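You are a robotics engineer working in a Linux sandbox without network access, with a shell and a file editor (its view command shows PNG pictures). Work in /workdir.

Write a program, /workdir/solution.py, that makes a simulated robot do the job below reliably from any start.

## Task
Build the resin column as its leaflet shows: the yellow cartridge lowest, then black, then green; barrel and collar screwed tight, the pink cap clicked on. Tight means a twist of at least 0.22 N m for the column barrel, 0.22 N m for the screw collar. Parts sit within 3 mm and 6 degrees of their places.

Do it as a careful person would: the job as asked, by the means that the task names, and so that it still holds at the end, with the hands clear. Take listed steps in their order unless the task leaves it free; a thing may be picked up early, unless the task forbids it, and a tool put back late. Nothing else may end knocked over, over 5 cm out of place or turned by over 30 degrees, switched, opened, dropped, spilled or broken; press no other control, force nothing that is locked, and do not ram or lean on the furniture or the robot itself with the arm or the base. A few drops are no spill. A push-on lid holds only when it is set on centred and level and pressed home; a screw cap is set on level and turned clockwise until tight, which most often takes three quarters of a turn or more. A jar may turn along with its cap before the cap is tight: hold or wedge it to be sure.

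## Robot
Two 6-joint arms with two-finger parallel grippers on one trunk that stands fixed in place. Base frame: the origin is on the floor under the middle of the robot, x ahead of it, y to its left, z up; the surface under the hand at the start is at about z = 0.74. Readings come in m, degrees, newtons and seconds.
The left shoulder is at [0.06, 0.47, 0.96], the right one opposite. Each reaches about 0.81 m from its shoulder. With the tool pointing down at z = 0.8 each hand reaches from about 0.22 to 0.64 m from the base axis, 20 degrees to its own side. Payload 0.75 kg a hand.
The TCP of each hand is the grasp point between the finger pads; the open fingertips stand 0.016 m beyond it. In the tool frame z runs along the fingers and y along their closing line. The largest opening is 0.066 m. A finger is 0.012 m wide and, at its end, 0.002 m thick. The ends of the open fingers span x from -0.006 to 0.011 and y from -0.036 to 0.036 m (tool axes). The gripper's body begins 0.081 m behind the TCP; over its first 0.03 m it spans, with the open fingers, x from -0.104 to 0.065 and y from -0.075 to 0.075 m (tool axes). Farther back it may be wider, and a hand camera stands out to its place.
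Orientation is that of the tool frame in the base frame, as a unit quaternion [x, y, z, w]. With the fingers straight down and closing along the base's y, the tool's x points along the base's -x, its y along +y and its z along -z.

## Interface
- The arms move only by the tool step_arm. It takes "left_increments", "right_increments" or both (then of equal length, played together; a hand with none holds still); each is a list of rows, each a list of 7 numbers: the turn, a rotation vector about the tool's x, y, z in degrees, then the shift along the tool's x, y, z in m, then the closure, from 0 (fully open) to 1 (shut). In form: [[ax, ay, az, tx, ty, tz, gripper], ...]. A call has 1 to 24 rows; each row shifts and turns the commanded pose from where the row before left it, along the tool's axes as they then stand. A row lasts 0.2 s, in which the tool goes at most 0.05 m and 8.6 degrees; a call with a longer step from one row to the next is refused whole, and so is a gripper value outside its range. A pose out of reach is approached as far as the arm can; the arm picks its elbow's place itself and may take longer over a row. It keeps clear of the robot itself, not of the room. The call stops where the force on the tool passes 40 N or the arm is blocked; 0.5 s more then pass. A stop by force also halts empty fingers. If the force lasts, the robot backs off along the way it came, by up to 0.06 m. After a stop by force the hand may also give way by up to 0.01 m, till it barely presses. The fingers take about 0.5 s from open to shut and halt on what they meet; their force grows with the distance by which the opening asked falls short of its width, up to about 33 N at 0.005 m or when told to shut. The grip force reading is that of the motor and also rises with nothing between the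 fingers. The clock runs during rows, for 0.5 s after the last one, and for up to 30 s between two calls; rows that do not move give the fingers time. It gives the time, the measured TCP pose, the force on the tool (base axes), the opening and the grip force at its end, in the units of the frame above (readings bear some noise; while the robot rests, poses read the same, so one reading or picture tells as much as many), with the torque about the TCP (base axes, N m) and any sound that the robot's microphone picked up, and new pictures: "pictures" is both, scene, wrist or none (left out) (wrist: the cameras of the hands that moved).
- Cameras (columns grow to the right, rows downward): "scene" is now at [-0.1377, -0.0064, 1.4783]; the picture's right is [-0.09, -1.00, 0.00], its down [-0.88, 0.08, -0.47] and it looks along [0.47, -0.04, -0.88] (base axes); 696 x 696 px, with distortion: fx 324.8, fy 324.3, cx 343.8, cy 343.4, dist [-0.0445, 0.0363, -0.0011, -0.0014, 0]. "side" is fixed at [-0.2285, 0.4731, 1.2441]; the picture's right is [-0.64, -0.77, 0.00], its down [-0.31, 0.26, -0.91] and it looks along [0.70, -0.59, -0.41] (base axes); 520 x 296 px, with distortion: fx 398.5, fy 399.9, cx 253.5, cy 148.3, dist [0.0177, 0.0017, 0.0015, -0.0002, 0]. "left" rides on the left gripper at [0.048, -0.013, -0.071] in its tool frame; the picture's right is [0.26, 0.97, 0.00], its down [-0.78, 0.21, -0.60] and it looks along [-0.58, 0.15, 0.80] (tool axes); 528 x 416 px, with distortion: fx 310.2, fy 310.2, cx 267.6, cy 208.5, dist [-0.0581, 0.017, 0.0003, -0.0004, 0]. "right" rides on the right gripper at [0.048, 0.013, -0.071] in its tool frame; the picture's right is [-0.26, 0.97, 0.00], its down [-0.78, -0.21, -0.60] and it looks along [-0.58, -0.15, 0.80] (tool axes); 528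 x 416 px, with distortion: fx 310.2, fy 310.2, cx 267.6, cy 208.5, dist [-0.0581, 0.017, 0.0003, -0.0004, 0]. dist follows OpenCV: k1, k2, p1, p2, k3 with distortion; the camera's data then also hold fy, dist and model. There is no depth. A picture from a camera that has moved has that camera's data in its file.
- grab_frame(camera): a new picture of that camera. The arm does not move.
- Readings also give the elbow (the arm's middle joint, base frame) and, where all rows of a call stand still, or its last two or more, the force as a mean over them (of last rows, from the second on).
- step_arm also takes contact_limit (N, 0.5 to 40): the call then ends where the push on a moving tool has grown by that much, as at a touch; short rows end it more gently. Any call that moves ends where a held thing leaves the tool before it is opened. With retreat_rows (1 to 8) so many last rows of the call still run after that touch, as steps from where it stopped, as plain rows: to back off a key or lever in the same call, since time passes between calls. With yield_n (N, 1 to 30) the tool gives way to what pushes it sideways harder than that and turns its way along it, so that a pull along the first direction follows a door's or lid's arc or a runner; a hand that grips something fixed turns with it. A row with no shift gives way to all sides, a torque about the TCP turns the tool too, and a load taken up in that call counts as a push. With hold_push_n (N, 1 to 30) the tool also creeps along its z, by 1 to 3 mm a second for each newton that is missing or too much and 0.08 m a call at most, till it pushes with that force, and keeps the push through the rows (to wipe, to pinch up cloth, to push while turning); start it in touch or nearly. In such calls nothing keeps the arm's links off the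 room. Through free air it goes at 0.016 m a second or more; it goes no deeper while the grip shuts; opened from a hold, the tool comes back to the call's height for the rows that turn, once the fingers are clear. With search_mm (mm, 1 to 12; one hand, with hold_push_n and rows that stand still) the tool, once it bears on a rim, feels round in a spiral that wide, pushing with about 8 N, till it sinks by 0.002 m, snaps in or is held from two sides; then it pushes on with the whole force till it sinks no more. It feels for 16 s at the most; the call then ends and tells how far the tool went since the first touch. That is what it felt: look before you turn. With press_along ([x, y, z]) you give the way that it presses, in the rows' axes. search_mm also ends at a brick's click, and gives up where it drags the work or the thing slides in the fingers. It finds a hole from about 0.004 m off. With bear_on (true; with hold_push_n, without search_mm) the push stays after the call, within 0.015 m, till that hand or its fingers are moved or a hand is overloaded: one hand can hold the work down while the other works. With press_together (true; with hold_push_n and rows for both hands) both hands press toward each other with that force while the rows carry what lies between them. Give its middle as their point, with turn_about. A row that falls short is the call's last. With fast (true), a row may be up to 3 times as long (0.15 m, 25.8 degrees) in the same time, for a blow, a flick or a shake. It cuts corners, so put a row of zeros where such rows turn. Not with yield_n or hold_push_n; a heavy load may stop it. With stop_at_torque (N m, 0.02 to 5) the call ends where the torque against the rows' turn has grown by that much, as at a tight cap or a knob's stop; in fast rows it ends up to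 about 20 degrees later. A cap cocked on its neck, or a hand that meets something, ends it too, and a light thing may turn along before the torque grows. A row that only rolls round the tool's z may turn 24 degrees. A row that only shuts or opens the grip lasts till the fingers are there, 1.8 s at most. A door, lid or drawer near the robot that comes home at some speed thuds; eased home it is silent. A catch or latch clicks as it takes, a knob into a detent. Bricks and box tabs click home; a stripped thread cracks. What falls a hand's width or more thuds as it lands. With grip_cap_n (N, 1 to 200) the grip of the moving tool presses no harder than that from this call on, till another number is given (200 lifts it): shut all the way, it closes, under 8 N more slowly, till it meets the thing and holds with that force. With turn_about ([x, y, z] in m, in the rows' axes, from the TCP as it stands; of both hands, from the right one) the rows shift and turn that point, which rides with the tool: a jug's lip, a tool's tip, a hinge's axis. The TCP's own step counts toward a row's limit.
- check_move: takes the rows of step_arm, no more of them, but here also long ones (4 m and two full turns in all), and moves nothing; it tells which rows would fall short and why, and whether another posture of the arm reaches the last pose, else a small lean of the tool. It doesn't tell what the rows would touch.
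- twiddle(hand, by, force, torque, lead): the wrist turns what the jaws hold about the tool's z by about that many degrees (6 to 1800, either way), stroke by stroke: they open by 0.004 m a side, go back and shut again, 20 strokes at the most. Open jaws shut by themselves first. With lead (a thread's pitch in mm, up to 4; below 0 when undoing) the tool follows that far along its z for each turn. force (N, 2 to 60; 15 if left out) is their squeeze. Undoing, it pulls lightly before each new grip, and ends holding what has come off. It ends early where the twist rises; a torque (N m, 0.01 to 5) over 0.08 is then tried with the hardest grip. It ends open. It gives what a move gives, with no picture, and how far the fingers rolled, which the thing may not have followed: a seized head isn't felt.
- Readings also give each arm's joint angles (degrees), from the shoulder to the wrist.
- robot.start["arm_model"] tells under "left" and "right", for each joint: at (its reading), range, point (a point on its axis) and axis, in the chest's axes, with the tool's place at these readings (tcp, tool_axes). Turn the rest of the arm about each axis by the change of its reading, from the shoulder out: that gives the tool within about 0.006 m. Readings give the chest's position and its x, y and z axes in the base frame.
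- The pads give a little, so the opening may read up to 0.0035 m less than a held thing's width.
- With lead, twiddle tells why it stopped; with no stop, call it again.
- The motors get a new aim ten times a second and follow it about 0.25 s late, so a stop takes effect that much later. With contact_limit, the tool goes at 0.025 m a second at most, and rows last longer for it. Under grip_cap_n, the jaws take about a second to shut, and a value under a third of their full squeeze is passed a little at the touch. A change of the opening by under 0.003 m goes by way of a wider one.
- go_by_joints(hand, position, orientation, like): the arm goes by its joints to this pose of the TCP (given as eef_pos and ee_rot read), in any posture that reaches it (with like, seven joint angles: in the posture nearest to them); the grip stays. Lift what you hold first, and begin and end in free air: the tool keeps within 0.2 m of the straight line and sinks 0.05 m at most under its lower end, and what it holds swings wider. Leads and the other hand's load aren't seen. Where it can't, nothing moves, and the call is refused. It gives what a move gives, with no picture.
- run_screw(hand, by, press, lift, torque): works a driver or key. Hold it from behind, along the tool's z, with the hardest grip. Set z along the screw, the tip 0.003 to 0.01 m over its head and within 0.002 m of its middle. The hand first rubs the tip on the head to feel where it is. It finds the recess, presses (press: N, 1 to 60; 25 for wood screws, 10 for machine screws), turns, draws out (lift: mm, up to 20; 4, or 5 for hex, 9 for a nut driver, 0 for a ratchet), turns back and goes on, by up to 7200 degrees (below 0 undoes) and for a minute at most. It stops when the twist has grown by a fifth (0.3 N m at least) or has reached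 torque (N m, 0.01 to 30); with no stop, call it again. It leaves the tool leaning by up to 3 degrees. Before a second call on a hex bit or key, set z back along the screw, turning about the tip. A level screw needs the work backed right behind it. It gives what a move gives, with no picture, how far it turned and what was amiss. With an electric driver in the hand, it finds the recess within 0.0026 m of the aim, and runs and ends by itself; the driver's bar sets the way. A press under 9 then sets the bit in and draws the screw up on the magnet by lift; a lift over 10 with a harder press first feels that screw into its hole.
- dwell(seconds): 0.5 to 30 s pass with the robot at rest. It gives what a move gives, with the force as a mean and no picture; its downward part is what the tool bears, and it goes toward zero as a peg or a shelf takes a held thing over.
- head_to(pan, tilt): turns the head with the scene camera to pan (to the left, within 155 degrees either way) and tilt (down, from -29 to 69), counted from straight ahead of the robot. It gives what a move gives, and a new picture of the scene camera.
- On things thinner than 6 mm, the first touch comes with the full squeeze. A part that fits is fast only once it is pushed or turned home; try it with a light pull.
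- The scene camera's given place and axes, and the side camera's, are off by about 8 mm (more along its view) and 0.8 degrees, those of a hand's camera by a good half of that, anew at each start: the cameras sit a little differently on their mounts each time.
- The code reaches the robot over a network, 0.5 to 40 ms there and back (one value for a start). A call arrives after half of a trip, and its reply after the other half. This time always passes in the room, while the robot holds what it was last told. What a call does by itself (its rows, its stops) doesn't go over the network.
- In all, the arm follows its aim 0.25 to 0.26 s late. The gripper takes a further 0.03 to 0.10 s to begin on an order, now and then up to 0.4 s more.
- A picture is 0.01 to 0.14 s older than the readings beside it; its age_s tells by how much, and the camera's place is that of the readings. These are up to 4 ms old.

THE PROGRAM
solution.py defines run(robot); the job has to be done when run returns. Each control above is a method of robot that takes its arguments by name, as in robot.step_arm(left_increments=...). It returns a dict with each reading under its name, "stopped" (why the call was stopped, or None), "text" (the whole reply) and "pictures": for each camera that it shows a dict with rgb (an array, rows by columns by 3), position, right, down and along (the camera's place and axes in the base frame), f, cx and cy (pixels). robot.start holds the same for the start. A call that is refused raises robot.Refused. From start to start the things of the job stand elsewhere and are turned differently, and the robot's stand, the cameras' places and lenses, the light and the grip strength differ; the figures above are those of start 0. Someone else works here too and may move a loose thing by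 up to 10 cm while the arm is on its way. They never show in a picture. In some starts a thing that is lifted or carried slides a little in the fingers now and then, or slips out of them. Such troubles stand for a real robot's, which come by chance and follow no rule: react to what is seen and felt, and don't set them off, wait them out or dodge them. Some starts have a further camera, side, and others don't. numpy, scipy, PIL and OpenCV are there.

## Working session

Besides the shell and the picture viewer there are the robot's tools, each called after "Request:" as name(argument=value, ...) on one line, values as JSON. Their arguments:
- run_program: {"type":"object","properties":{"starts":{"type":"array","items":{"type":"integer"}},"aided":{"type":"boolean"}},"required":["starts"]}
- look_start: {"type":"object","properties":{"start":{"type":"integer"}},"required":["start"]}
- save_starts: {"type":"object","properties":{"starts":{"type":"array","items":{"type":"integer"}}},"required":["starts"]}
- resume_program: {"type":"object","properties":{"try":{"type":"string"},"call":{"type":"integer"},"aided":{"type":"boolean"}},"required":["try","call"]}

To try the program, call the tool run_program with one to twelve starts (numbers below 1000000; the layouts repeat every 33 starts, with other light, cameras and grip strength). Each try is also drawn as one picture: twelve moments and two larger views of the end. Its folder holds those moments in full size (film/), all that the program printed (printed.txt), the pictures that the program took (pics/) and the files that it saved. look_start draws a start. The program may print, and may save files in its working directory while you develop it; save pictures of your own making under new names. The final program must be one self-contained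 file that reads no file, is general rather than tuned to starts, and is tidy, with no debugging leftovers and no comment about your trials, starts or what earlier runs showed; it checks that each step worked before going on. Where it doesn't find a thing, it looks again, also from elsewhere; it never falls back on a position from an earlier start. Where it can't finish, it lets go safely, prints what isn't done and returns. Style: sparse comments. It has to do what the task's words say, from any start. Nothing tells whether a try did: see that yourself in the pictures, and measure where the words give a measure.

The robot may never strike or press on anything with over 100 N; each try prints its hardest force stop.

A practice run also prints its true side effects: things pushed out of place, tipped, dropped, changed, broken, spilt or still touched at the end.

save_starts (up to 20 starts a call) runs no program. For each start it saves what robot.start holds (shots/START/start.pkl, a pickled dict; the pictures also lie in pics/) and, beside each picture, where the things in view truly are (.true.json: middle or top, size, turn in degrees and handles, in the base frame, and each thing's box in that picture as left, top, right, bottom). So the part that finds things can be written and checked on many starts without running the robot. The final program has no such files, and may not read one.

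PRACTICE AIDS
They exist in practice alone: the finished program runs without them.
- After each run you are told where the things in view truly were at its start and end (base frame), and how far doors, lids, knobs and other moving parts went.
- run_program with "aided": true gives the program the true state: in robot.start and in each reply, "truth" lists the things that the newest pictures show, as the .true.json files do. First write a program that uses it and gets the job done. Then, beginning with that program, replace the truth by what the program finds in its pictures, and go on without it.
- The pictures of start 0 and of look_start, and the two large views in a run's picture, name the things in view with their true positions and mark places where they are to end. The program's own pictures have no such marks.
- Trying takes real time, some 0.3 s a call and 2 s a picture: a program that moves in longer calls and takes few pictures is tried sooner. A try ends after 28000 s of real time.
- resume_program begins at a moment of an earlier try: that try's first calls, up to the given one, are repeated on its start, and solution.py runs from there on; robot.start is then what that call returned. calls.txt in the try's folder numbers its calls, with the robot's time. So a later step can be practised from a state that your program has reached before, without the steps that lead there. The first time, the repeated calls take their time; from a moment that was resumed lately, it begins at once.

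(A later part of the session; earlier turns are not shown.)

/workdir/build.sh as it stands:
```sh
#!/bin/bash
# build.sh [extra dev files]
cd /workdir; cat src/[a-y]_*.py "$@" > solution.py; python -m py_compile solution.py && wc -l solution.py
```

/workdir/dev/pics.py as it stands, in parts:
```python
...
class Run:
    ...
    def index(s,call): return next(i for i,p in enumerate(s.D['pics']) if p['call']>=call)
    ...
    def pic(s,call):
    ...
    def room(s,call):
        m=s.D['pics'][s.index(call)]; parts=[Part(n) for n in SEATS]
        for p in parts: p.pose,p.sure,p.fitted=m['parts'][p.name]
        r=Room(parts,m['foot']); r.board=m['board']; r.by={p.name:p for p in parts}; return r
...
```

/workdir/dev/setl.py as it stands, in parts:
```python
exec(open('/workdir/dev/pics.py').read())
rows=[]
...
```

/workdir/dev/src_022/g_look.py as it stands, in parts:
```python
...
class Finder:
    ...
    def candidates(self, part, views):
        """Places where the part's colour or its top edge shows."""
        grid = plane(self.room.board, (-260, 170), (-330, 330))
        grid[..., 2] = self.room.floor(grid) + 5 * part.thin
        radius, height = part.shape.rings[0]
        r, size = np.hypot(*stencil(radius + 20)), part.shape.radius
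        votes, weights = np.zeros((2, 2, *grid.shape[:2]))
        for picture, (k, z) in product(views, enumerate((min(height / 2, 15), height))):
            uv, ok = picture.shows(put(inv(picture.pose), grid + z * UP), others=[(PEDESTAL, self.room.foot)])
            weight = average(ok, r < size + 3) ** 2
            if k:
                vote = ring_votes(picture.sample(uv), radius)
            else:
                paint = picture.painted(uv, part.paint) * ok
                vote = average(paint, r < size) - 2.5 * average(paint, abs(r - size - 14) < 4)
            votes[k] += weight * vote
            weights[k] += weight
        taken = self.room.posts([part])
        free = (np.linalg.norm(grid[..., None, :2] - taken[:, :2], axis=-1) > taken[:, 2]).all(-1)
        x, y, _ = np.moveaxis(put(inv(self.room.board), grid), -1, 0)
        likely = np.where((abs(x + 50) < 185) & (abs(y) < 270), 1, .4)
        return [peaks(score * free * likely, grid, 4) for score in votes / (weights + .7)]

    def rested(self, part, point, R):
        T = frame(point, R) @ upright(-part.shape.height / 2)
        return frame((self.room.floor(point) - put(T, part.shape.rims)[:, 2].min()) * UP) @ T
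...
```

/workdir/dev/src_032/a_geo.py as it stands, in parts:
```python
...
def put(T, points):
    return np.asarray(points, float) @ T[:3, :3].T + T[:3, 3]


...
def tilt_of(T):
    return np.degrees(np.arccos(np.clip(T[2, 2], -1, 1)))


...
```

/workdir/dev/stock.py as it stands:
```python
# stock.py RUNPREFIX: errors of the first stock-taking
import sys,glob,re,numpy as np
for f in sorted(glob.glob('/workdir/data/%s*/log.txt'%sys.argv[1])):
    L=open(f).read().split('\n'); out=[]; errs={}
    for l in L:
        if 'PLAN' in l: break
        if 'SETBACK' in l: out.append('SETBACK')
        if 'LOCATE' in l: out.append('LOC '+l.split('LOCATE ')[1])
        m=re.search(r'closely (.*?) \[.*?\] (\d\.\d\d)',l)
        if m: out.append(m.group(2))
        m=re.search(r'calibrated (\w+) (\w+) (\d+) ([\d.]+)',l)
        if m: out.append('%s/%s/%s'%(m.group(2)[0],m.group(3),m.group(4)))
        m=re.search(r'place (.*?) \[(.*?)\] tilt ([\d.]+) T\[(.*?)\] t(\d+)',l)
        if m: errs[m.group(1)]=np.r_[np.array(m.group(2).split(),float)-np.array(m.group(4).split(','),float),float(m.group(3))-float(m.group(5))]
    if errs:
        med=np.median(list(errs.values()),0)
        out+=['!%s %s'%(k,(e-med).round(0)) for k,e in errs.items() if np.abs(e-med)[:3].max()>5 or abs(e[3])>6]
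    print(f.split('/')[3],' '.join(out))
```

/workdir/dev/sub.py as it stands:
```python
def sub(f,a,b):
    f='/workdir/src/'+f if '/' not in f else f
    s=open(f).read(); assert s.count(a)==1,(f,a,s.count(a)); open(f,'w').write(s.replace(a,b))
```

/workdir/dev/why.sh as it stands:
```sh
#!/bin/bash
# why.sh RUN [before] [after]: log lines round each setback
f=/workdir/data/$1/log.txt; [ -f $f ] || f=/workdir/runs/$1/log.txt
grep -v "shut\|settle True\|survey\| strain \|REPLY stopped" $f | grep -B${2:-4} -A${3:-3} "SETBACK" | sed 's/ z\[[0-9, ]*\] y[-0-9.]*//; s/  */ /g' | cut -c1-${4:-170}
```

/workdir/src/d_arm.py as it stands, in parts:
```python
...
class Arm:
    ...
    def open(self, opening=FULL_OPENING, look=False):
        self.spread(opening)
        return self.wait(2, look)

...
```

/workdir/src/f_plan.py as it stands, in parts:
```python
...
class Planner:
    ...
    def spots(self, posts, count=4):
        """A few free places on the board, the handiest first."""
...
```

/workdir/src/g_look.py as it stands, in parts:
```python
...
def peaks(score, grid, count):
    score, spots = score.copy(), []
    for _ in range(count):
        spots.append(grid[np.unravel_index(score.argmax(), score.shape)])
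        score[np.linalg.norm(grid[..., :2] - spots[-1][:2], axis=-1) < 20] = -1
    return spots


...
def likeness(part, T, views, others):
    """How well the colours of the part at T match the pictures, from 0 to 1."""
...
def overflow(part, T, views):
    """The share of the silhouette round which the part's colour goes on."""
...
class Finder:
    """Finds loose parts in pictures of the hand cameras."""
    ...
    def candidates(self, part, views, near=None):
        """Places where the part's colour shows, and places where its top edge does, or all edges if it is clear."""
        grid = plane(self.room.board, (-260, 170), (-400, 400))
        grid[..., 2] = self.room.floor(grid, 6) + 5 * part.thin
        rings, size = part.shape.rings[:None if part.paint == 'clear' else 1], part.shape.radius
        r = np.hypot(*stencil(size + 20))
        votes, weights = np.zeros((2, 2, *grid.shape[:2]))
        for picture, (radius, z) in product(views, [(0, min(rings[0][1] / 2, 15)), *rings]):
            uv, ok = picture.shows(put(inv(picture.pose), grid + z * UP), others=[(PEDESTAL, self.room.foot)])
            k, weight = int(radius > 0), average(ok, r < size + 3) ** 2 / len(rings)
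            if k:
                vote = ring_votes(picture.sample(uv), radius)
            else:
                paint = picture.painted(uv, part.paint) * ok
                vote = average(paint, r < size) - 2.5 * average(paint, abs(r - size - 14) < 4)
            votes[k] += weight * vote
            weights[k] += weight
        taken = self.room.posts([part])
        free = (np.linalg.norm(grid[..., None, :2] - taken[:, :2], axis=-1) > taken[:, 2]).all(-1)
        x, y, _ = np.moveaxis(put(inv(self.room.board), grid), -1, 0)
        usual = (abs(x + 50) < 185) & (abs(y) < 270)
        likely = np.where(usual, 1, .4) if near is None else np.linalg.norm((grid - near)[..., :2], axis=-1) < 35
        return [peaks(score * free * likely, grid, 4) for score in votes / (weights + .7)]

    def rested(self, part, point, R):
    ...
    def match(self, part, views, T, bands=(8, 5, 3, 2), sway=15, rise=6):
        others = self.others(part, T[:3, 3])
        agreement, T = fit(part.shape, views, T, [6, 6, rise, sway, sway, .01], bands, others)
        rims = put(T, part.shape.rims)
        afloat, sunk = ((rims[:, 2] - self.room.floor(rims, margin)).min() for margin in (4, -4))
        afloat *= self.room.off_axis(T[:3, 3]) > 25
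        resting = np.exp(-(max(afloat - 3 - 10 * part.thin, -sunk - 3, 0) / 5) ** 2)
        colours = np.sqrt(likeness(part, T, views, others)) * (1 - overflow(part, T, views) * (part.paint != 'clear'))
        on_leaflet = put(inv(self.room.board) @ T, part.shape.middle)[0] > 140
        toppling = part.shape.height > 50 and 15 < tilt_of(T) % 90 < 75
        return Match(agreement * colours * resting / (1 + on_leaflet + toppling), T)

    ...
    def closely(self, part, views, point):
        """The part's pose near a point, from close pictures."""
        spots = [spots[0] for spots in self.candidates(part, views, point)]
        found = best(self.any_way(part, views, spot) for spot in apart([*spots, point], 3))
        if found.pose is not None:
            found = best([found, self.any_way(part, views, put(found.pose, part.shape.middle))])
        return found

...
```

View /tmp/a.png

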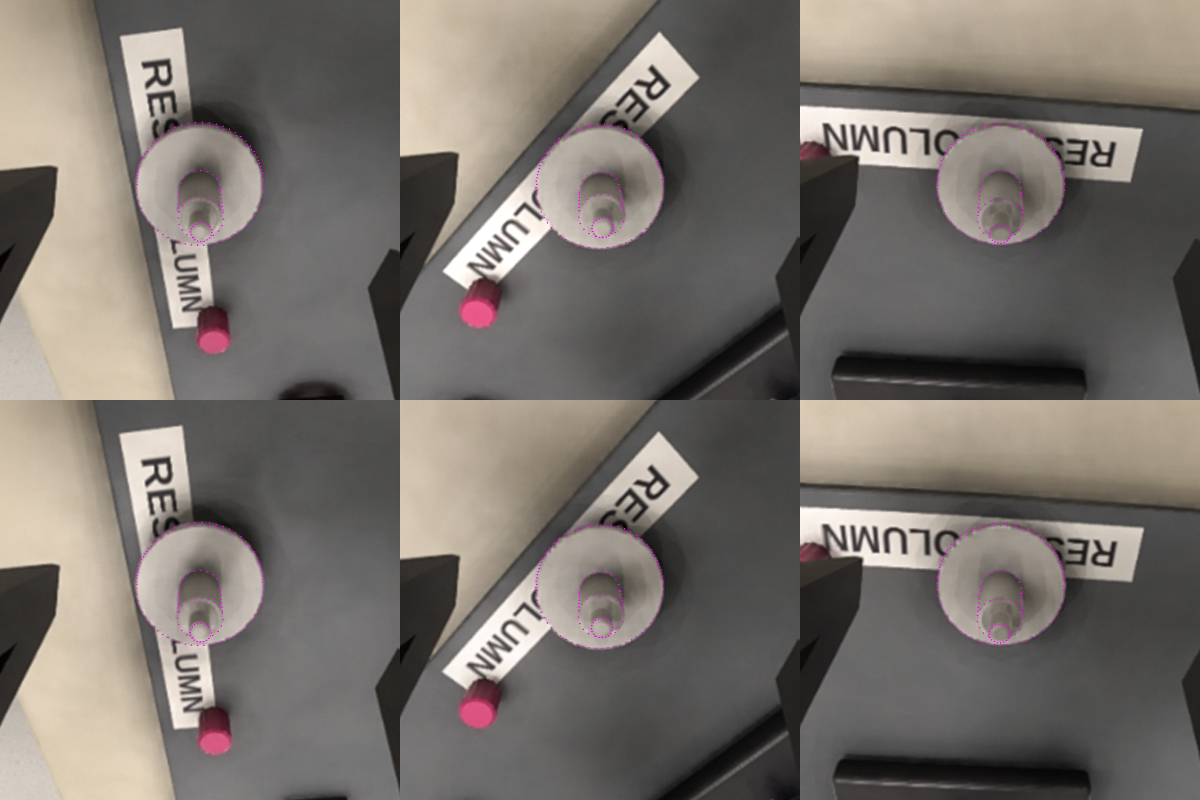

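```bash
cd /workdir; python - <<'EOF'
exec(open('/workdir/dev/sub.py').read())
sub('g_look.py',"colours = np.sqrt(likeness(part, T, views, others)) * (1 - overflow(part, T, views) * (part.paint != 'clear'))",
"""distinct = {'clear': 0, 'white': .5}.get(part.paint, 1)
        colours = np.sqrt(likeness(part, T, views, others)) * (1 - distinct * overflow(part, T, views))""")
sub('g_look.py',"""        usual = (abs(x + 50) < 185) & (abs(y) < 270)
        likely = np.where(usual, 1, .4) if near is None else np.linalg.norm((grid - near)[..., :2], axis=-1) < 35
        return [peaks(score * free * likely, grid, 4) for score in votes / (weights + .7)]
""","""        likely = np.where((abs(x + 50) < 185) & (abs(y) < 270), 1, .4)
        if near is not None:
            free, likely = free & (np.linalg.norm((grid - near)[..., :2], axis=-1) < 35), 1
        return [peaks(np.where(free, score * likely, -9), grid, 4) for score in votes / (weights + .7)]
""")
sub('g_look.py',"axis=-1) < 20] = -1","axis=-1) < 20] = -9")
sub('g_look.py',"""        spots = [spots[0] for spots in self.candidates(part, views, point)]
""","""        spots = [spots[0] for spots in self.candidates(part, views, point)]
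""")
EOF
cat > dev/reclose.py <<'EOF'
exec(open('/workdir/dev/pics.py').read())
import re
name=sys.argv[1]
for n in sys.argv[2:]:
    R=Run(n)
    for l in R.log:
        m=re.match(r'\[(\d+) \d+\] closely (\w+ \w+) \[(.*?)\] (\S+) .*T\[(.*?)\] t(\d+)',l)
        if not m or name not in m.group(2): continue
        c=int(m.group(1)); i=R.index(c); V=[R.pic(R.D['pics'][j]['call']) for j in (i-2,i-1,i)]; room=R.room(c); part=room.by[m.group(2)]; part.pose=None
        f=Finder(room).closely(part,V,np.array(m.group(3).split(),float)); t=np.array(m.group(5).split(','),float)
        print(n,c,part.name,m.group(4),'-> %.2f'%f.score,'err %.0f tilt %.0f/%s'%(np.linalg.norm(put(f.pose,part.shape.middle)-t),tilt_of(f.pose),m.group(6)),flush=True)
EOF
(python dev/reclose.py head $(ls data | grep -E "^(027|029|031)") 032_start99 > /tmp/r1.txt 2>&1 & python dev/reclose.py head $(ls data | grep -E "^032_start1") > /tmp/r2.txt 2>&1; wait); cat /tmp/r1.txt /tmp/r2.txt
```

```text
027_start12 39 column head 0.52 -> 0.60 err 3 tilt 26/26
027_start20 39 column head 0.55 -> 0.62 err 4 tilt 1/0
027_start25 39 column head 0.54 -> 0.62 err 5 tilt 0/0
029_start56 42 column head 0.56 -> 0.64 err 3 tilt 31/30
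029_start61 39 column head 0.53 -> 0.59 err 8 tilt 46/47
029_start64 41 column head 0.49 -> 0.58 err 6 tilt 0/0
032_start99 50 column head 0.25 -> 0.41 err 3 tilt 1/0
032_start99 53 column head 0.16 -> 0.18 err 221 tilt 8/0
032_start99 57 column head 0.32 -> 0.10 err 108 tilt 103/0
032_start99 114 column head 0.21 -> 0.37 err 3 tilt 1/0
032_start99 118 column head 0.13 -> 0.18 err 43 tilt 90/0
032_start99 122 column head 0.07 -> 0.08 err 353 tilt 107/0
032_start99 134 column head 0.27 -> 0.47 err 3 tilt 1/0
032_start99 138 column head 0.19 -> 0.20 err 161 tilt 4/0
032_start99 142 column head 0.08 -> 0.09 err 137 tilt 119/0
032_start102 51 column head 0.65 -> 0.69 err 9 tilt 0/0
032_start105 51 column head 0.36 -> 0.49 err 3 tilt 1/0
032_start106 54 column head 0.53 -> 0.59 err 3 tilt 1/0
032_start108 57 column head 0.45 -> 0.58 err 3 tilt 1/0
032_start112 47 column head 0.60 -> 0.65 err 5 tilt 0/0
032_start114 46 column head 0.67 -> 0.71 err 2 tilt 1/0
032_start115 50 column head 0.61 -> 0.69 err 6 tilt 1/0
```

```bash
cd /workdir; ./build.sh dev/dbg.py
```

```text
1843 solution.py
```

Request:
run_program(starts=[109,112], aided=true)

```text
start 109: the program ran to its end; ended at 1001 s after 419 calls; force stops 0; side effects: none; picture: runs/033_start109/film.png
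truly, at the start (base frame, m): large frit middle [0.37, 0.235, 0.76], turned -90.0 degrees; seal ring middle [0.37, 0.005, 0.76], turned -90.0 degrees; resin cartridge middle [0.437, -0.003, 0.763], turned -86.0 degrees; carbon cartridge middle [0.331, 0.065, 0.763], turned -90.0 degrees; guard cartridge middle [0.565, 0.017, 0.763], turned -23.0 degrees; small frit middle [0.37, 0.32, 0.761], turned -90.0 degrees; column head middle [0.44, 0.32, 0.77], turned -90.0 degrees; column barrel middle [0.306, 0.135, 0.801], turned 127.0 degrees; screw collar middle [0.52, -0.08, 0.758], turned -90.0 degrees; luer cap middle [0.582, -0.026, 0.748], turned 55.0 degrees; column foot middle [0.47, 0.12, 0.777], turned -90.0 degrees; column kit board middle [0.44, 0.12, 0.749], turned -90.0 degrees; resin column leaflet middle [0.713, 0.157, 0.873], turned -89.0 degrees; folded scrub top middle [0.459, -0.324, 0.769], turned -89.0 degrees; folded scrub top middle [0.476, -0.319, 0.749], turned -91.0 degrees; blue scrub top middle [0.47, 0.585, 0.758]
truly, at the end (base frame, m): large frit middle [0.471, 0.123, 0.796], turned -162.0 degrees; seal ring middle [0.47, 0.123, 0.8], turned -72.0 degrees; resin cartridge middle [0.471, 0.123, 0.816], turned -76.0 degrees; carbon cartridge middle [0.471, 0.122, 0.846], turned -66.0 degrees; guard cartridge middle [0.471, 0.122, 0.876], turned -19.0 degrees; small frit middle [0.471, 0.122, 0.893], turned -177.0 degrees; column head middle [0.471, 0.122, 0.918], turned -119.0 degrees; column barrel middle [0.471, 0.123, 0.854], turned -177.0 degrees; screw collar middle [0.471, 0.123, 0.905], turned -5.0 degrees; luer cap middle [0.471, 0.122, 0.939], turned 39.0 degrees; folded scrub top middle [0.459, -0.324, 0.769], turned -89.0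 degrees; folded scrub top middle [0.476, -0.319, 0.749], turned -91.0 degrees; blue scrub top middle [0.47, 0.585, 0.758]; column foot middle [0.471, 0.123, 0.777], turned -91.0 degrees; column kit board middle [0.441, 0.124, 0.749], turned -90.0 degrees
The column is built.

start 112: the program ran to its end; ended at 945 s after 420 calls; force stops 0; side effects: none; picture: runs/033_start112/film.png
truly, at the start (base frame, m): large frit middle [0.37, 0.184, 0.76], turned -90.0 degrees; seal ring middle [0.37, -0.045, 0.76], turned -90.0 degrees; resin cartridge middle [0.363, 0.11, 0.763], turned -133.0 degrees; carbon cartridge middle [0.437, -0.1, 0.763], turned 45.0 degrees; guard cartridge middle [0.51, -0.036, 0.763], turned 24.0 degrees; small frit middle [0.37, 0.269, 0.76], turned -90.0 degrees; column head middle [0.344, 0.026, 0.769], turned -72.0 degrees; column barrel middle [0.512, 0.187, 0.801], turned -72.0 degrees; screw collar middle [0.521, -0.148, 0.758], turned 104.0 degrees; luer cap middle [0.284, -0.154, 0.746], turned -79.0 degrees; column foot middle [0.47, 0.07, 0.777], turned -90.0 degrees; column kit board middle [0.44, 0.07, 0.749], turned -90.0 degrees; folded scrub top middle [0.459, -0.374, 0.769], turned -89.0 degrees; folded scrub top middle [0.476, -0.369, 0.749], turned -91.0 degrees; blue scrub top middle [0.47, 0.535, 0.758]; resin column leaflet middle [0.721, 0.101, 0.873], turned -93.0 degrees
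truly, at the end (base frame, m): large frit middle [0.469, 0.07, 0.796], turned -90.0 degrees; seal ring middle [0.468, 0.07, 0.8], turned -75.0 degrees; resin cartridge middle [0.468, 0.07, 0.816], turned -116.0 degrees; carbon cartridge middle [0.469, 0.07, 0.846], turned 61.0 degrees; guard cartridge middle [0.469, 0.07, 0.876], turned 63.0 degrees; small frit middle [0.469, 0.07, 0.893], turned -13.0 degrees; column head middle [0.469, 0.071, 0.918], turned -60.0 degrees; column barrel middle [0.469, 0.071, 0.854], turned -68.0 degrees; screw collar middle [0.469, 0.071, 0.905], turned -176.0 degrees; luer cap middle [0.469, 0.071, 0.939], turned -156.0 degrees; folded scrub top middle [0.459, -0.374, 0.769], turned -89.0 degrees; folded scrub top middle [0.476, -0.369, 0.749], turned -91.0 degrees; blue scrub top middle [0.471, 0.535, 0.758]; column foot middle [0.469, 0.071, 0.777], turned -90.0 degrees
the small frit sits askew in the fingers
The column is built.
```

```bash
cd /workdir; ls runs | tail -5; ls runs/033_start109; du -sh data runs; df -h . | tail -1; cp -r runs/033_* data/; python dev/hov.py 033; python dev/stock.py 033; dev/why.sh 033_start112 8 3
```

```text
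032_start114
032_start115
032_start99
033_start109
033_start112
calls.txt
data.pkl
film
film.png
log.txt
pics
printed.txt
solution.py
1.6G	data
1.9G	runs
/dev/vda        252G  6.6G   75G   9% /
large frit         n 2 ok 2 settles mean 2.0 max 2 fails 0 swing>2: 0 stirs [2]
seal ring          n 2 ok 2 settles mean 1.5 max 2 fails 0 swing>2: 0 stirs [2]
column barrel      n 2 ok 2 settles mean 13.5 max 21 fails 1 swing>2: 0 stirs [2]
yellow cartridge   n 2 ok 2 settles mean 5.0 max 10 fails 1 swing>2: 0 stirs [0 1 1]
black cartridge    n 2 ok 2 settles mean 1.5 max 2 fails 0 swing>2: 0 stirs [0 1 1]
green cartridge    n 2 ok 2 settles mean 1.0 max 2 fails 0 swing>2: 0 stirs [0 2]
small frit         n 3 ok 2 settles mean 7.7 max 12 fails 1 swing>2: 2 stirs [3]
column head        n 2 ok 2 settles mean 5.5 max 8 fails 0 swing>2: 0 stirs [0 1 1]
screw collar       n 2 ok 2 settles mean 4.5 max 8 fails 0 swing>2: 0 stirs [0 2]
luer cap           n 2 ok 2 settles mean 0.0 max 0 fails 0 swing>2: 0 stirs [0 2]
033_start109 T/9/11.72 T/18/13.35 LOC column barrel 0.63 LOC green cartridge 0.64 LOC luer cap 0.53
033_start112 T/9/9.41 T/18/12.11 LOC luer cap 0.50
[222 515] seen small frit 0.74 [362.4 270.7 757.1] tilt 0.1 [-4.21 -1.26 -0.74] T[367, 268, 761] t0 @222
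[223 518] seen small frit 0.78 [362.4 270.5 756.9] tilt 0.2 [-0.08 -0.21 -0.21] T[367, 268, 761] t0 @223
[228 526] gauge [0.76 0.01 0.53 0.54 0.39 0. ] 0.66/0.72 z 34.5 open 30.7 T[368, 269, 786] t2 @228
[229 531] gauge [-0.34 0.55 0.29 0.46 0.01 0. ] 0.60/0.67 z 174.9 open 30.6 T[467, 74, 927] t2 @229
[230 534] gauge [-1.32 -0.25 0.35 1.96 -5.52 -0.01] 0.56/0.68 z 162.3 open 30.6 T[468, 72, 914] t1 @230
[230 534] align [ 0.75 -0.81 0.1 ] 0.22
[241 548] settle False 10 [-0.18 0.81 0.53]
[242 549] gauge [ 0.15 -0.02 1.26 -1.42 7.69 0.15] 0.55/0.70 z 162.4 open 30.6 T[469, 72, 913] t6 @242
[242 549] SETBACK the small frit sits askew in the fingers
[242 549] PUT AWAY small frit
[245 557] let go small frit
[248 563] column [ 0.76 -0.8 0.02 0.01 0.02 0.49] [468.38 76.05 745.41] T[469, 72, 778] t0 @248
```

Request:
run_program(starts=[117,118,121,123,126,128,129,131], aided=true)

```text
start 117: the program ran to its end; ended at 927 s after 383 calls; force stops 0; side effects: none; picture: runs/034_start117/film.png
truly, at the start (base frame, m): large frit middle [0.42, 0.235, 0.76], turned -90.0 degrees; seal ring middle [0.42, 0.005, 0.76], turned -90.0 degrees; resin cartridge middle [0.358, -0.04, 0.763], turned 105.0 degrees; carbon cartridge middle [0.324, 0.171, 0.755], turned 81.0 degrees; guard cartridge middle [0.387, 0.155, 0.763], turned 147.0 degrees; small frit middle [0.42, 0.32, 0.76], turned -90.0 degrees; column head middle [0.34, 0.272, 0.765], turned -170.0 degrees; column barrel middle [0.58, 0.269, 0.801], turned 93.0 degrees; screw collar middle [0.516, -0.082, 0.758], turned -112.0 degrees; luer cap middle [0.49, 0.044, 0.756], turned -73.0 degrees; column foot middle [0.52, 0.12, 0.777], turned -90.0 degrees; column kit board middle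 [0.49, 0.12, 0.749], turned -90.0 degrees; folded scrub top middle [0.509, -0.324, 0.769], turned -89.0 degrees; folded scrub top middle [0.526, -0.319, 0.749], turned -91.0 degrees; blue scrub top middle [0.52, 0.585, 0.758]
truly, at the end (base frame, m): large frit middle [0.52, 0.123, 0.796], turned -96.0 degrees; seal ring middle [0.519, 0.123, 0.8], turned -68.0 degrees; resin cartridge middle [0.519, 0.123, 0.816], turned 128.0 degrees; carbon cartridge middle [0.519, 0.122, 0.846], turned 27.0 degrees; guard cartridge middle [0.519, 0.122, 0.876], turned 160.0 degrees; small frit middle [0.519, 0.122, 0.893], turned -98.0 degrees; column head middle [0.519, 0.122, 0.918], turned -106.0 degrees; column barrel middle [0.519, 0.123, 0.854], turned 112.0 degrees; screw collar middle [0.519, 0.123, 0.905], turned -53.0 degrees; luer cap middle [0.519, 0.122, 0.939], turned -111.0 degrees; folded scrub top middle [0.509, -0.324, 0.769], turned -89.0 degrees; folded scrub top middle [0.526, -0.319, 0.749], turned -91.0 degrees; blue scrub top middle [0.52, 0.585, 0.758]; column foot middle [0.519, 0.123, 0.777], turned -90.0 degrees; column kit board middle [0.489, 0.123, 0.749], turned -90.0 degrees
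the column head has shifted in the fingers
The column is built.

start 118: the program ran to its end; ended at 975 s after 414 calls; force stops 0; side effects: none; picture: runs/034_start118/film.png
truly, at the start (base frame, m): large frit middle [0.37, 0.085, 0.76], turned -90.0 degrees; seal ring middle [0.37, -0.145, 0.76], turned -90.0 degrees; resin cartridge middle [0.326, -0.207, 0.763], turned 115.0 degrees; carbon cartridge middle [0.505, 0.103, 0.763], turned 107.0 degrees; guard cartridge middle [0.328, -0.017, 0.763], turned -177.0 degrees; small frit middle [0.37, 0.17, 0.76], turned -90.0 degrees; column head middle [0.289, 0.044, 0.765], turned -136.0 degrees; column barrel middle [0.52, 0.17, 0.801], turned -90.0 degrees; screw collar middle [0.531, -0.147, 0.758], turned 126.0 degrees; luer cap middle [0.543, -0.228, 0.756], turned -56.0 degrees; column foot middle [0.47, -0.03, 0.777], turned -90.0 degrees; column kit board middle [0.44, -0.03, 0.749], turned -90.0 degrees; resin column leaflet middle [0.701, -0.026, 0.873], turned -87.0 degrees; blue scrub top middle [0.47, 0.435, 0.758]
truly, at the end (base frame, m): large frit middle [0.469, -0.029, 0.797], turned -104.0 degrees; seal ring middle [0.468, -0.029, 0.8], turned -91.0 degrees; resin cartridge middle [0.469, -0.028, 0.817], turned -168.0 degrees; carbon cartridge middle [0.469, -0.029, 0.847], turned 144.0 degrees; guard cartridge middle [0.469, -0.029, 0.877], turned 170.0 degrees; small frit middle [0.469, -0.028, 0.894], turned -28.0 degrees; column head middle [0.469, -0.029, 0.919], turned 74.0 degrees; column barrel middle [0.469, -0.028, 0.855], turned -104.0 degrees; screw collar middle [0.469, -0.028, 0.905], turned -153.0 degrees; luer cap middle [0.469, -0.029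, 0.94], turned -64.0 degrees; folded scrub top middle [0.459, -0.474, 0.769], turned -89.0 degrees; blue scrub top middle [0.471, 0.435, 0.758]; folded scrub top middle [0.476, -0.469, 0.749], turned -91.0 degrees
the black cartridge is not where it was
The column is built.

start 121: the program ran to its end; ended at 933 s after 377 calls; force stops 0; side effects: none; picture: runs/034_start121/film.png
truly, at the start (base frame, m): large frit middle [0.37, 0.185, 0.761], turned -90.0 degrees; seal ring middle [0.37, -0.045, 0.76], turned -90.0 degrees; resin cartridge middle [0.311, -0.046, 0.763], turned 87.0 degrees; carbon cartridge middle [0.36, 0.069, 0.763], turned -101.0 degrees; guard cartridge middle [0.273, -0.163, 0.756], turned -86.0 degrees; small frit middle [0.37, 0.269, 0.761], turned -90.0 degrees; column head middle [0.37, 0.123, 0.769], turned 95.0 degrees; column barrel middle [0.536, 0.171, 0.802], turned -61.0 degrees; screw collar middle [0.428, -0.15, 0.758], turned 166.0 degrees; luer cap middle [0.319, 0.106, 0.756], turned 47.0 degrees; column foot middle [0.47, 0.07, 0.777], turned -90.0 degrees; column kit board middle [0.44, 0.07, 0.749], turned -90.0 degrees; folded scrub top middle [0.459, -0.374, 0.769], turned -89.0 degrees; folded scrub top middle [0.476, -0.369, 0.749], turned -91.0 degrees; resin column leaflet middle [0.711, 0.064, 0.873], turned -95.0 degrees
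truly, at the end (base frame, m): large frit middle [0.469, 0.073, 0.797], turned -73.0 degrees; seal ring middle [0.468, 0.073, 0.8], turned -91.0 degrees; resin cartridge middle [0.468, 0.072, 0.816], turned 101.0 degrees; carbon cartridge middle [0.469, 0.072, 0.846], turned -71.0 degrees; guard cartridge middle [0.469, 0.072, 0.876], turned 64.0 degrees; small frit middle [0.469, 0.072, 0.893], turned 166.0 degrees; column head middle [0.469, 0.072, 0.918], turned 117.0 degrees; column barrel middle [0.469, 0.072, 0.854], turned -41.0 degrees; screw collar middle [0.469, 0.072, 0.905], turned -129.0 degrees; luer cap middle [0.469, 0.071, 0.94], turned 49.0 degrees; folded scrub top middle [0.459, -0.374, 0.769], turned -89.0 degrees; folded scrub top middle [0.476, -0.369, 0.749], turned -91.0 degrees; blue scrub top middle [0.47, 0.535, 0.758]; column foot middle [0.469, 0.073, 0.778], turned -91.0 degrees; column kit board middle [0.439, 0.073, 0.75], turned -90.0 degrees
the small frit sits askew in the fingers
The column is built.

start 123: the program ran to its end; ended at 834 s after 354 calls; force stops 0; side effects: none; picture: runs/034_start123/film.png
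truly, at the start (base frame, m): large frit middle [0.37, 0.085, 0.76], turned -90.0 degrees; seal ring middle [0.37, -0.145, 0.76], turned -90.0 degrees; resin cartridge middle [0.292, -0.048, 0.759], turned 53.0 degrees; carbon cartridge middle [0.539, 0.087, 0.763], turned 60.0 degrees; guard cartridge middle [0.538, -0.221, 0.763], turned -117.0 degrees; small frit middle [0.37, 0.17, 0.76], turned -90.0 degrees; column head middle [0.451, 0.068, 0.769], turned -44.0 degrees; column barrel middle [0.52, 0.17, 0.801], turned -90.0 degrees; screw collar middle [0.368, -0.077, 0.758], turned -177.0 degrees; luer cap middle [0.469, -0.201, 0.756], turned 73.0 degrees; column foot middle [0.47, -0.03, 0.777], turned -90.0 degrees; column kit board middle [0.44, -0.03, 0.749], turned -90.0 degrees; resin column leaflet middle [0.721, -0.023, 0.873], turned -95.0 degrees
truly, at the end (base frame, m): large frit middle [0.468, -0.028, 0.797], turned -102.0 degrees; seal ring middle [0.468, -0.029, 0.8], turned -88.0 degrees; resin cartridge middle [0.468, -0.028, 0.817], turned -81.0 degrees; carbon cartridge middle [0.468, -0.029, 0.847], turned 26.0 degrees; guard cartridge middle [0.468, -0.029, 0.877], turned -107.0 degrees; small frit middle [0.468, -0.029, 0.894], turned -175.0 degrees; column head middle [0.469, -0.029, 0.919], turned -100.0 degrees; column barrel middle [0.469, -0.028, 0.855], turned -64.0 degrees; screw collar middle [0.469, -0.029, 0.906], turned -104.0 degrees; luer cap middle [0.469, -0.029, 0.94], turned 135.0 degrees; folded scrub top middle [0.459, -0.474, 0.769], turned -89.0 degrees; blue scrub top middle [0.47, 0.435, 0.758]; folded scrub top middle [0.476, -0.469, 0.749], turned -91.0 degrees
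The column is built.

start 126: the program ran to its end; ended at 990 s after 380 calls; force stops 0; side effects: none; picture: runs/034_start126/film.png
truly, at the start (base frame, m): large frit middle [0.37, 0.085, 0.76], turned -90.0 degrees; seal ring middle [0.37, -0.145, 0.76], turned -90.0 degrees; resin cartridge middle [0.287, -0.07, 0.758], turned 169.0 degrees; carbon cartridge middle [0.472, -0.237, 0.763], turned -25.0 degrees; guard cartridge middle [0.284, -0.255, 0.755], turned 74.0 degrees; small frit middle [0.37, 0.169, 0.76], turned -90.0 degrees; column head middle [0.321, 0.158, 0.769], turned 178.0 degrees; column barrel middle [0.33, 0.016, 0.801], turned -40.0 degrees; screw collar middle [0.548, -0.206, 0.758], turned -14.0 degrees; luer cap middle [0.496, -0.165, 0.756], turned -169.0 degrees; folded scrub top middle [0.459, -0.474, 0.769], turned -89.0 degrees; folded scrub top middle [0.476, -0.469, 0.749], turned -91.0 degrees; column foot middle [0.47, -0.03, 0.777], turned -90.0 degrees; column kit board middle [0.44, -0.03, 0.749], turned -90.0 degrees
truly, at the end (base frame, m): large frit middle [0.47, -0.028, 0.797], turned -37.0 degrees; seal ring middle [0.47, -0.029, 0.8], turned -89.0 degrees; resin cartridge middle [0.47, -0.028, 0.817], turned 98.0 degrees; carbon cartridge middle [0.47, -0.029, 0.847], turned -50.0 degrees; guard cartridge middle [0.47, -0.029, 0.877], turned -1.0 degrees; small frit middle [0.47, -0.029, 0.894], turned -1.0 degrees; column head middle [0.47, -0.029, 0.919], turned 148.0 degrees; column barrel middle [0.47, -0.028, 0.855], turned -28.0 degrees; screw collar middle [0.47, -0.028, 0.905], turned -21.0 degrees; luer cap middle [0.47, -0.029, 0.94], turned 178.0 degrees; folded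 scrub top middle [0.459, -0.474, 0.769], turned -89.0 degrees; blue scrub top middle [0.471, 0.435, 0.758]; folded scrub top middle [0.476, -0.469, 0.749], turned -91.0 degrees
the yellow cartridge sits askew in the fingers
The column is built.

start 128: the program ran to its end; ended at 840 s after 340 calls; force stops 0; side effects: none; picture: runs/034_start128/film.png
truly, at the start (base frame, m): large frit middle [0.42, 0.235, 0.761], turned -90.0 degrees; seal ring middle [0.42, 0.005, 0.76], turned -90.0 degrees; resin cartridge middle [0.471, -0.083, 0.763], turned 146.0 degrees; carbon cartridge middle [0.364, 0.164, 0.763], turned 116.0 degrees; guard cartridge middle [0.325, -0.088, 0.755], turned -158.0 degrees; small frit middle [0.42, 0.32, 0.761], turned -90.0 degrees; column head middle [0.379, 0.073, 0.769], turned 134.0 degrees; column barrel middle [0.324, 0.319, 0.793], turned -12.0 degrees; screw collar middle [0.556, -0.048, 0.758], turned -100.0 degrees; luer cap middle [0.532, 0.017, 0.756], turned 93.0 degrees; column foot middle [0.52, 0.12, 0.777], turned -90.0 degrees; column kit board middle [0.49, 0.12, 0.749], turned -90.0 degrees; folded scrub top middle [0.509, -0.324, 0.769], turned -89.0 degrees; folded scrub top middle [0.526, -0.319, 0.749], turned -91.0 degrees
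truly, at the end (base frame, m): large frit middle [0.519, 0.122, 0.797], turned -97.0 degrees; seal ring middle [0.518, 0.123, 0.8], turned -69.0 degrees; resin cartridge middle [0.519, 0.122, 0.817], turned 169.0 degrees; carbon cartridge middle [0.52, 0.122, 0.847], turned 119.0 degrees; guard cartridge middle [0.519, 0.122, 0.877], turned -134.0 degrees; small frit middle [0.519, 0.122, 0.894], turned -53.0 degrees; column head middle [0.519, 0.122, 0.918], turned 150.0 degrees; column barrel middle [0.519, 0.122, 0.855], turned 19.0 degrees; screw collar middle [0.519, 0.122, 0.905], turned -60.0 degrees; luer cap middle [0.519, 0.122, 0.94], turned 57.0 degrees; folded scrub top middle [0.509, -0.324, 0.769], turned -89.0 degrees; folded scrub top middle [0.526, -0.319, 0.749], turned -91.0 degrees; blue scrub top middle [0.52, 0.585, 0.758]; column kit board middle [0.489, 0.123, 0.75], turned -90.0 degrees; column foot middle [0.519, 0.122, 0.778], turned -91.0 degrees
The column is built.

start 129: the program ran to its end; ended at 835 s after 347 calls; force stops 0; side effects: none; picture: runs/034_start129/film.png
truly, at the start (base frame, m): large frit middle [0.37, 0.285, 0.76], turned -90.0 degrees; seal ring middle [0.37, 0.055, 0.76], turned -90.0 degrees; resin cartridge middle [0.44, 0.07, 0.763], turned -122.0 degrees; carbon cartridge middle [0.352, -0.032, 0.763], turned -101.0 degrees; guard cartridge middle [0.276, 0.133, 0.756], turned 82.0 degrees; small frit middle [0.37, 0.37, 0.761], turned -90.0 degrees; column head middle [0.291, 0.187, 0.765], turned 144.0 degrees; column barrel middle [0.459, 0.315, 0.802], turned -161.0 degrees; screw collar middle [0.537, 0.032, 0.758], turned 51.0 degrees; luer cap middle [0.284,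 0.049, 0.748], turned 17.0 degrees; column foot middle [0.47, 0.17, 0.777], turned -90.0 degrees; column kit board middle [0.44, 0.17, 0.749], turned -90.0 degrees; folded scrub top middle [0.459, -0.274, 0.769], turned -89.0 degrees; folded scrub top middle [0.476, -0.269, 0.749], turned -91.0 degrees
truly, at the end (base frame, m): large frit middle [0.47, 0.173, 0.796], turned -171.0 degrees; seal ring middle [0.469, 0.173, 0.8], turned -81.0 degrees; resin cartridge middle [0.47, 0.172, 0.816], turned -173.0 degrees; carbon cartridge middle [0.469, 0.172, 0.846], turned -74.0 degrees; guard cartridge middle [0.47, 0.172, 0.876], turned 10.0 degrees; small frit middle [0.47, 0.172, 0.893], turned 153.0 degrees; column head middle [0.469, 0.172, 0.918], turned -74.0 degrees; column barrel middle [0.47, 0.172, 0.854], turned -145.0 degrees; screw collar middle [0.47, 0.172, 0.905], turned 92.0 degrees; luer cap middle [0.469, 0.172, 0.939], turned 101.0 degrees; folded scrub top middle [0.459, -0.274, 0.769], turned -89.0 degrees; folded scrub top middle [0.476, -0.269, 0.749], turned -91.0 degrees; column foot middle [0.47, 0.172, 0.777], turned -90.0 degrees; column kit board middle [0.44, 0.172, 0.749], turned -90.0 degrees; blue scrub top middle [0.471, 0.635, 0.758]
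The column is built.

start 131: the program ran to its end; ended at 984 s after 437 calls; force stops 0; side effects: none; picture: runs/034_start131/film.png
truly, at the start (base frame, m): large frit middle [0.42, 0.085, 0.761], turned -90.0 degrees; seal ring middle [0.42, -0.145, 0.76], turned -90.0 degrees; resin cartridge middle [0.53, -0.152, 0.763], turned 76.0 degrees; carbon cartridge middle [0.537, 0.099, 0.764], turned -78.0 degrees; guard cartridge middle [0.361, -0.135, 0.763], turned -17.0 degrees; small frit middle [0.42, 0.17, 0.761], turned -90.0 degrees; column head middle [0.413, 0.02, 0.769], turned -28.0 degrees; column barrel middle [0.601, 0.104, 0.802], turned -6.0 degrees; screw collar middle [0.6, -0.238, 0.758], turned 12.0 degrees; luer cap middle [0.542, -0.271, 0.756], turned 107.0 degrees; column foot middle [0.52, -0.03, 0.777], turned -90.0 degrees; column kit board middle [0.49, -0.03, 0.749], turned -90.0 degrees; folded scrub top middle [0.509, -0.474, 0.769], turned -89.0 degrees; folded scrub top middle [0.526, -0.469, 0.749], turned -91.0 degrees
truly, at the end (base frame, m): large frit middle [0.516, -0.027, 0.797], turned -103.0 degrees; seal ring middle [0.516, -0.027, 0.8], turned -41.0 degrees; resin cartridge middle [0.516, -0.026, 0.817], turned 45.0 degrees; carbon cartridge middle [0.516, -0.027, 0.846], turned -121.0 degrees; guard cartridge middle [0.516, -0.027, 0.876], turned 37.0 degrees; small frit middle [0.517, -0.027, 0.893], turned 171.0 degrees; column head middle [0.516, -0.027, 0.918], turned -41.0 degrees; column barrel middle [0.517, -0.026, 0.854], turned -10.0 degrees; screw collar middle [0.517, -0.026, 0.905], turned 6.0 degrees; luer cap middle [0.516, -0.027, 0.94], turned -178.0 degrees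; folded scrub top middle [0.509, -0.474, 0.769], turned -89.0 degrees; blue scrub top middle [0.521, 0.435, 0.758]; folded scrub top middle [0.526, -0.469, 0.749], turned -91.0 degrees
The column is built.
```

```bash
cd /workdir; cp -r runs/034_* data/; python dev/hov.py 033 034; python dev/stock.py 034; for r in 117 118 121 126; do echo == $r; dev/why.sh 034_start$r 9 1 150; done
```

```text
large frit         n 10 ok 10 settles mean 4.1 max 15 fails 2 swing>2: 0 stirs [10]
seal ring          n 10 ok 10 settles mean 3.6 max 6 fails 0 swing>2: 0 stirs [10]
column barrel      n 10 ok 10 settles mean 11.9 max 29 fails 5 swing>2: 0 stirs [10]
yellow cartridge   n 10 ok 10 settles mean 1.5 max 10 fails 1 swing>2: 0 stirs [0 6 4]
black cartridge    n 10 ok 10 settles mean 2.6 max 6 fails 0 swing>2: 0 stirs [0 5 5]
green cartridge    n 10 ok 10 settles mean 1.4 max 4 fails 0 swing>2: 0 stirs [ 0 10]
small frit         n 12 ok 10 settles mean 5.5 max 12 fails 3 swing>2: 5 stirs [12]
column head        n 10 ok 10 settles mean 2.1 max 8 fails 0 swing>2: 0 stirs [0 5 4 1]
screw collar       n 10 ok 10 settles mean 3.4 max 10 fails 1 swing>2: 0 stirs [0 8 2]
luer cap           n 10 ok 10 settles mean 1.6 max 6 fails 0 swing>2: 0 stirs [0 7 3]
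034_start117 T/9/19.22 T/18/19.17 LOC yellow cartridge 0.72 LOC black cartridge 0.50 LOC column head 0.67
034_start118 T/9/8.51 T/18/8.98 LOC column head 0.59
034_start121 T/9/5.74 T/18/8.54 LOC yellow cartridge 0.59 LOC green cartridge 0.59
034_start123 T/9/11.45 T/18/14.9 LOC yellow cartridge 0.62
034_start126 T/9/9.35 T/18/10.41 LOC column barrel 0.65 LOC screw collar 0.66 LOC yellow cartridge 0.60 LOC green cartridge 0.53 LOC column head 0.64
034_start128 T/9/17.83 T/18/19.06 LOC green cartridge 0.44 LOC black cartridge 0.35 LOC column head 0.46
034_start129 T/9/20.32 T/18/20.57 LOC green cartridge 0.52 LOC column head 0.49
034_start131 T/9/4.83 T/18/11.05 LOC column barrel 0.52 LOC green cartridge 0.52
== 117
[237 592] hover 161.38 [ 0.43 -0.11 161.52 6.56 -3.55]
[237 592] let go small frit
[240 597] column [ 0.64 1.03 0.11 0.02 -0. 0.6 ] [519.37 121.82 747.99] T[520, 121, 777] t0 @240
[240 597] dropped in small frit True 0.83 0.0
[240 597] inspect small frit [ 0. 0. 143.] tilt 0.0 T[521, 121, 893] t0 @240
[240 597] place small frit [519.4 121.8 893. ] tilt 0.0 T[521, 121, 893] t0 @240
[240 597] PLAN column head left cost 22 tilt 20 az 0 turn -37 sweep 0 none
[242 605] seen column head 0.34 [341.6 273.2 765.5] tilt 21.6 [ 4.28 -0.38 0.64] T[341, 272, 765] t45 @242
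[243 607] seen column head 0.35 [341.5 273.4 765.2] tilt 21.4 [-0.16 -0.2 -0.37] T[341, 272, 765] t45 @243
[247 614] SETBACK the column head has shifted in the fingers
[247 614] PUT AWAY column head
== 118
[199 480] gauge [ 0.16 -0.02 -0.03 0.02 -0.26 -0. ] 0.77/0.77 z 151.7 open 30.8 T[468, -29, 914] t0 @199
[199 480] entered 159 [ -0.64 -0.2 151.72 0.48 0.21]
[201 484] sunk 142.56 [ 0.09 0.1 142.78 -0.06 -0.3 ] F[3.6, 4.2, 1.4] M[-0.04, 0.1, 0.02] roll 0.00 open 30.8
[201 484] let go yellow cartridge
[204 489] column [-1.81 0.72 0.3 0.03 0.04 0.08] [471.74 -37.63 748.14] T[469, -29, 777] t0 @204
[204 489] inspect yellow cartridge [-0.1 0. 53. ] tilt 0.7 53:0.73 53:0.62 58:0.29 62:0.27 66:0.21 70:0.20 73:0.21 74:0.18 81:0.21 82:0.25 82:0.23 89:
[204 489] place yellow cartridge [471.7 -37.6 816.1] tilt 0.0 T[469, -29, 816] t0 @204
[204 489] PLAN black cartridge left cost 25 tilt 30 az -15 turn -51 sweep 0 none
[206 498] seen black cartridge 0.01 [531.1 89.1 763.3] tilt 0.0 [21.1 -6.22 0.18] T[452, 170, 764] t0 @206
[206 498] SETBACK the black cartridge is not where it was
[207 501] column [-1.52 1.1 0.45 -0.01 -0.01 0.46] [471.74 -37.63 748.14] T[469, -29, 777] t0 @207
== 121
[216 561] place green cartridge [465.3 70.1 875.2] tilt 0.0 T[469, 71, 876] t0 @216
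[216 561] PLAN small frit left cost 31 tilt 10 az 45 turn -45 sweep 0 none
[218 570] seen small frit 0.78 [363.9 269.9 758.7] tilt 0.0 [-0.94 0. -1.01] T[369, 269, 761] t0 @218
[219 573] seen small frit 0.81 [363.8 270. 758.8] tilt 0.1 [-0.02 0.07 0.15] T[369, 269, 761] t0 @219
[224 581] gauge [ 0.48 0.3 0.26 -0.12 -0.53 -0. ] 0.77/0.81 z 33.9 open 30.7 T[369, 268, 785] t0 @224
[225 586] gauge [-0.04 0.06 -0.07 -0.07 0.01 0. ] 0.64/0.68 z 170.8 open 30.7 T[470, 70, 922] t1 @225
[226 589] gauge [-0.52 -0.17 0.38 0.18 -0.2 0. ] 0.66/0.68 z 160.9 open 30.7 T[468, 72, 912] t1 @226
[226 589] align [-0.42 0.95 0.09] 0.22
[232 596] gauge [-0.93 -0.34 0.43 1.45 -3.33 -0.18] 0.61/0.70 z 161.5 open 30.7 T[469, 71, 912] t1 @232
[232 596] SETBACK the small frit sits askew in the fingers
[232 596] PUT AWAY small frit
== 126
[153 492] result [0.33 2.26] False
[153 492] let go column barrel
[156 498] column [-0.13 0.72 0.08 -0.01 0. 0.3 ] [469.04 -25.71 749.17] T[470, -29, 777] t0 @156
[156 498] inspect column barrel [-0.4 -0.3 52.9] tilt 0.2 53:0.43 56:0.31 59:0.29 T[470, -29, 854] t0 @156
[156 498] place column barrel [469. -25.7 855.2] tilt 0.0 T[470, -29, 854] t0 @156
[156 498] PLAN yellow cartridge right cost 19 tilt 20 az 0 turn 47 sweep 0 none
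[158 505] seen yellow cartridge 0.29 [287.2 -66.9 756.8] tilt 16.3 [ 0.89 0.86 -3. ] T[286, -69, 755] t0 @158
[159 507] seen yellow cartridge 0.30 [286.5 -66.7 755.9] tilt 14.8 [-1.06 0.2 -1. ] T[286, -69, 755] t0 @159
[168 520] gauge [ 4.93 0.06 0.73 0.33 -13.83 0.03] 0.28/0.67 z 15.3 open 30.5 T[286, -71, 779] t0 @168
[168 520] SETBACK the yellow cartridge sits askew in the fingers
[168 520] PUT AWAY yellow cartridge
```

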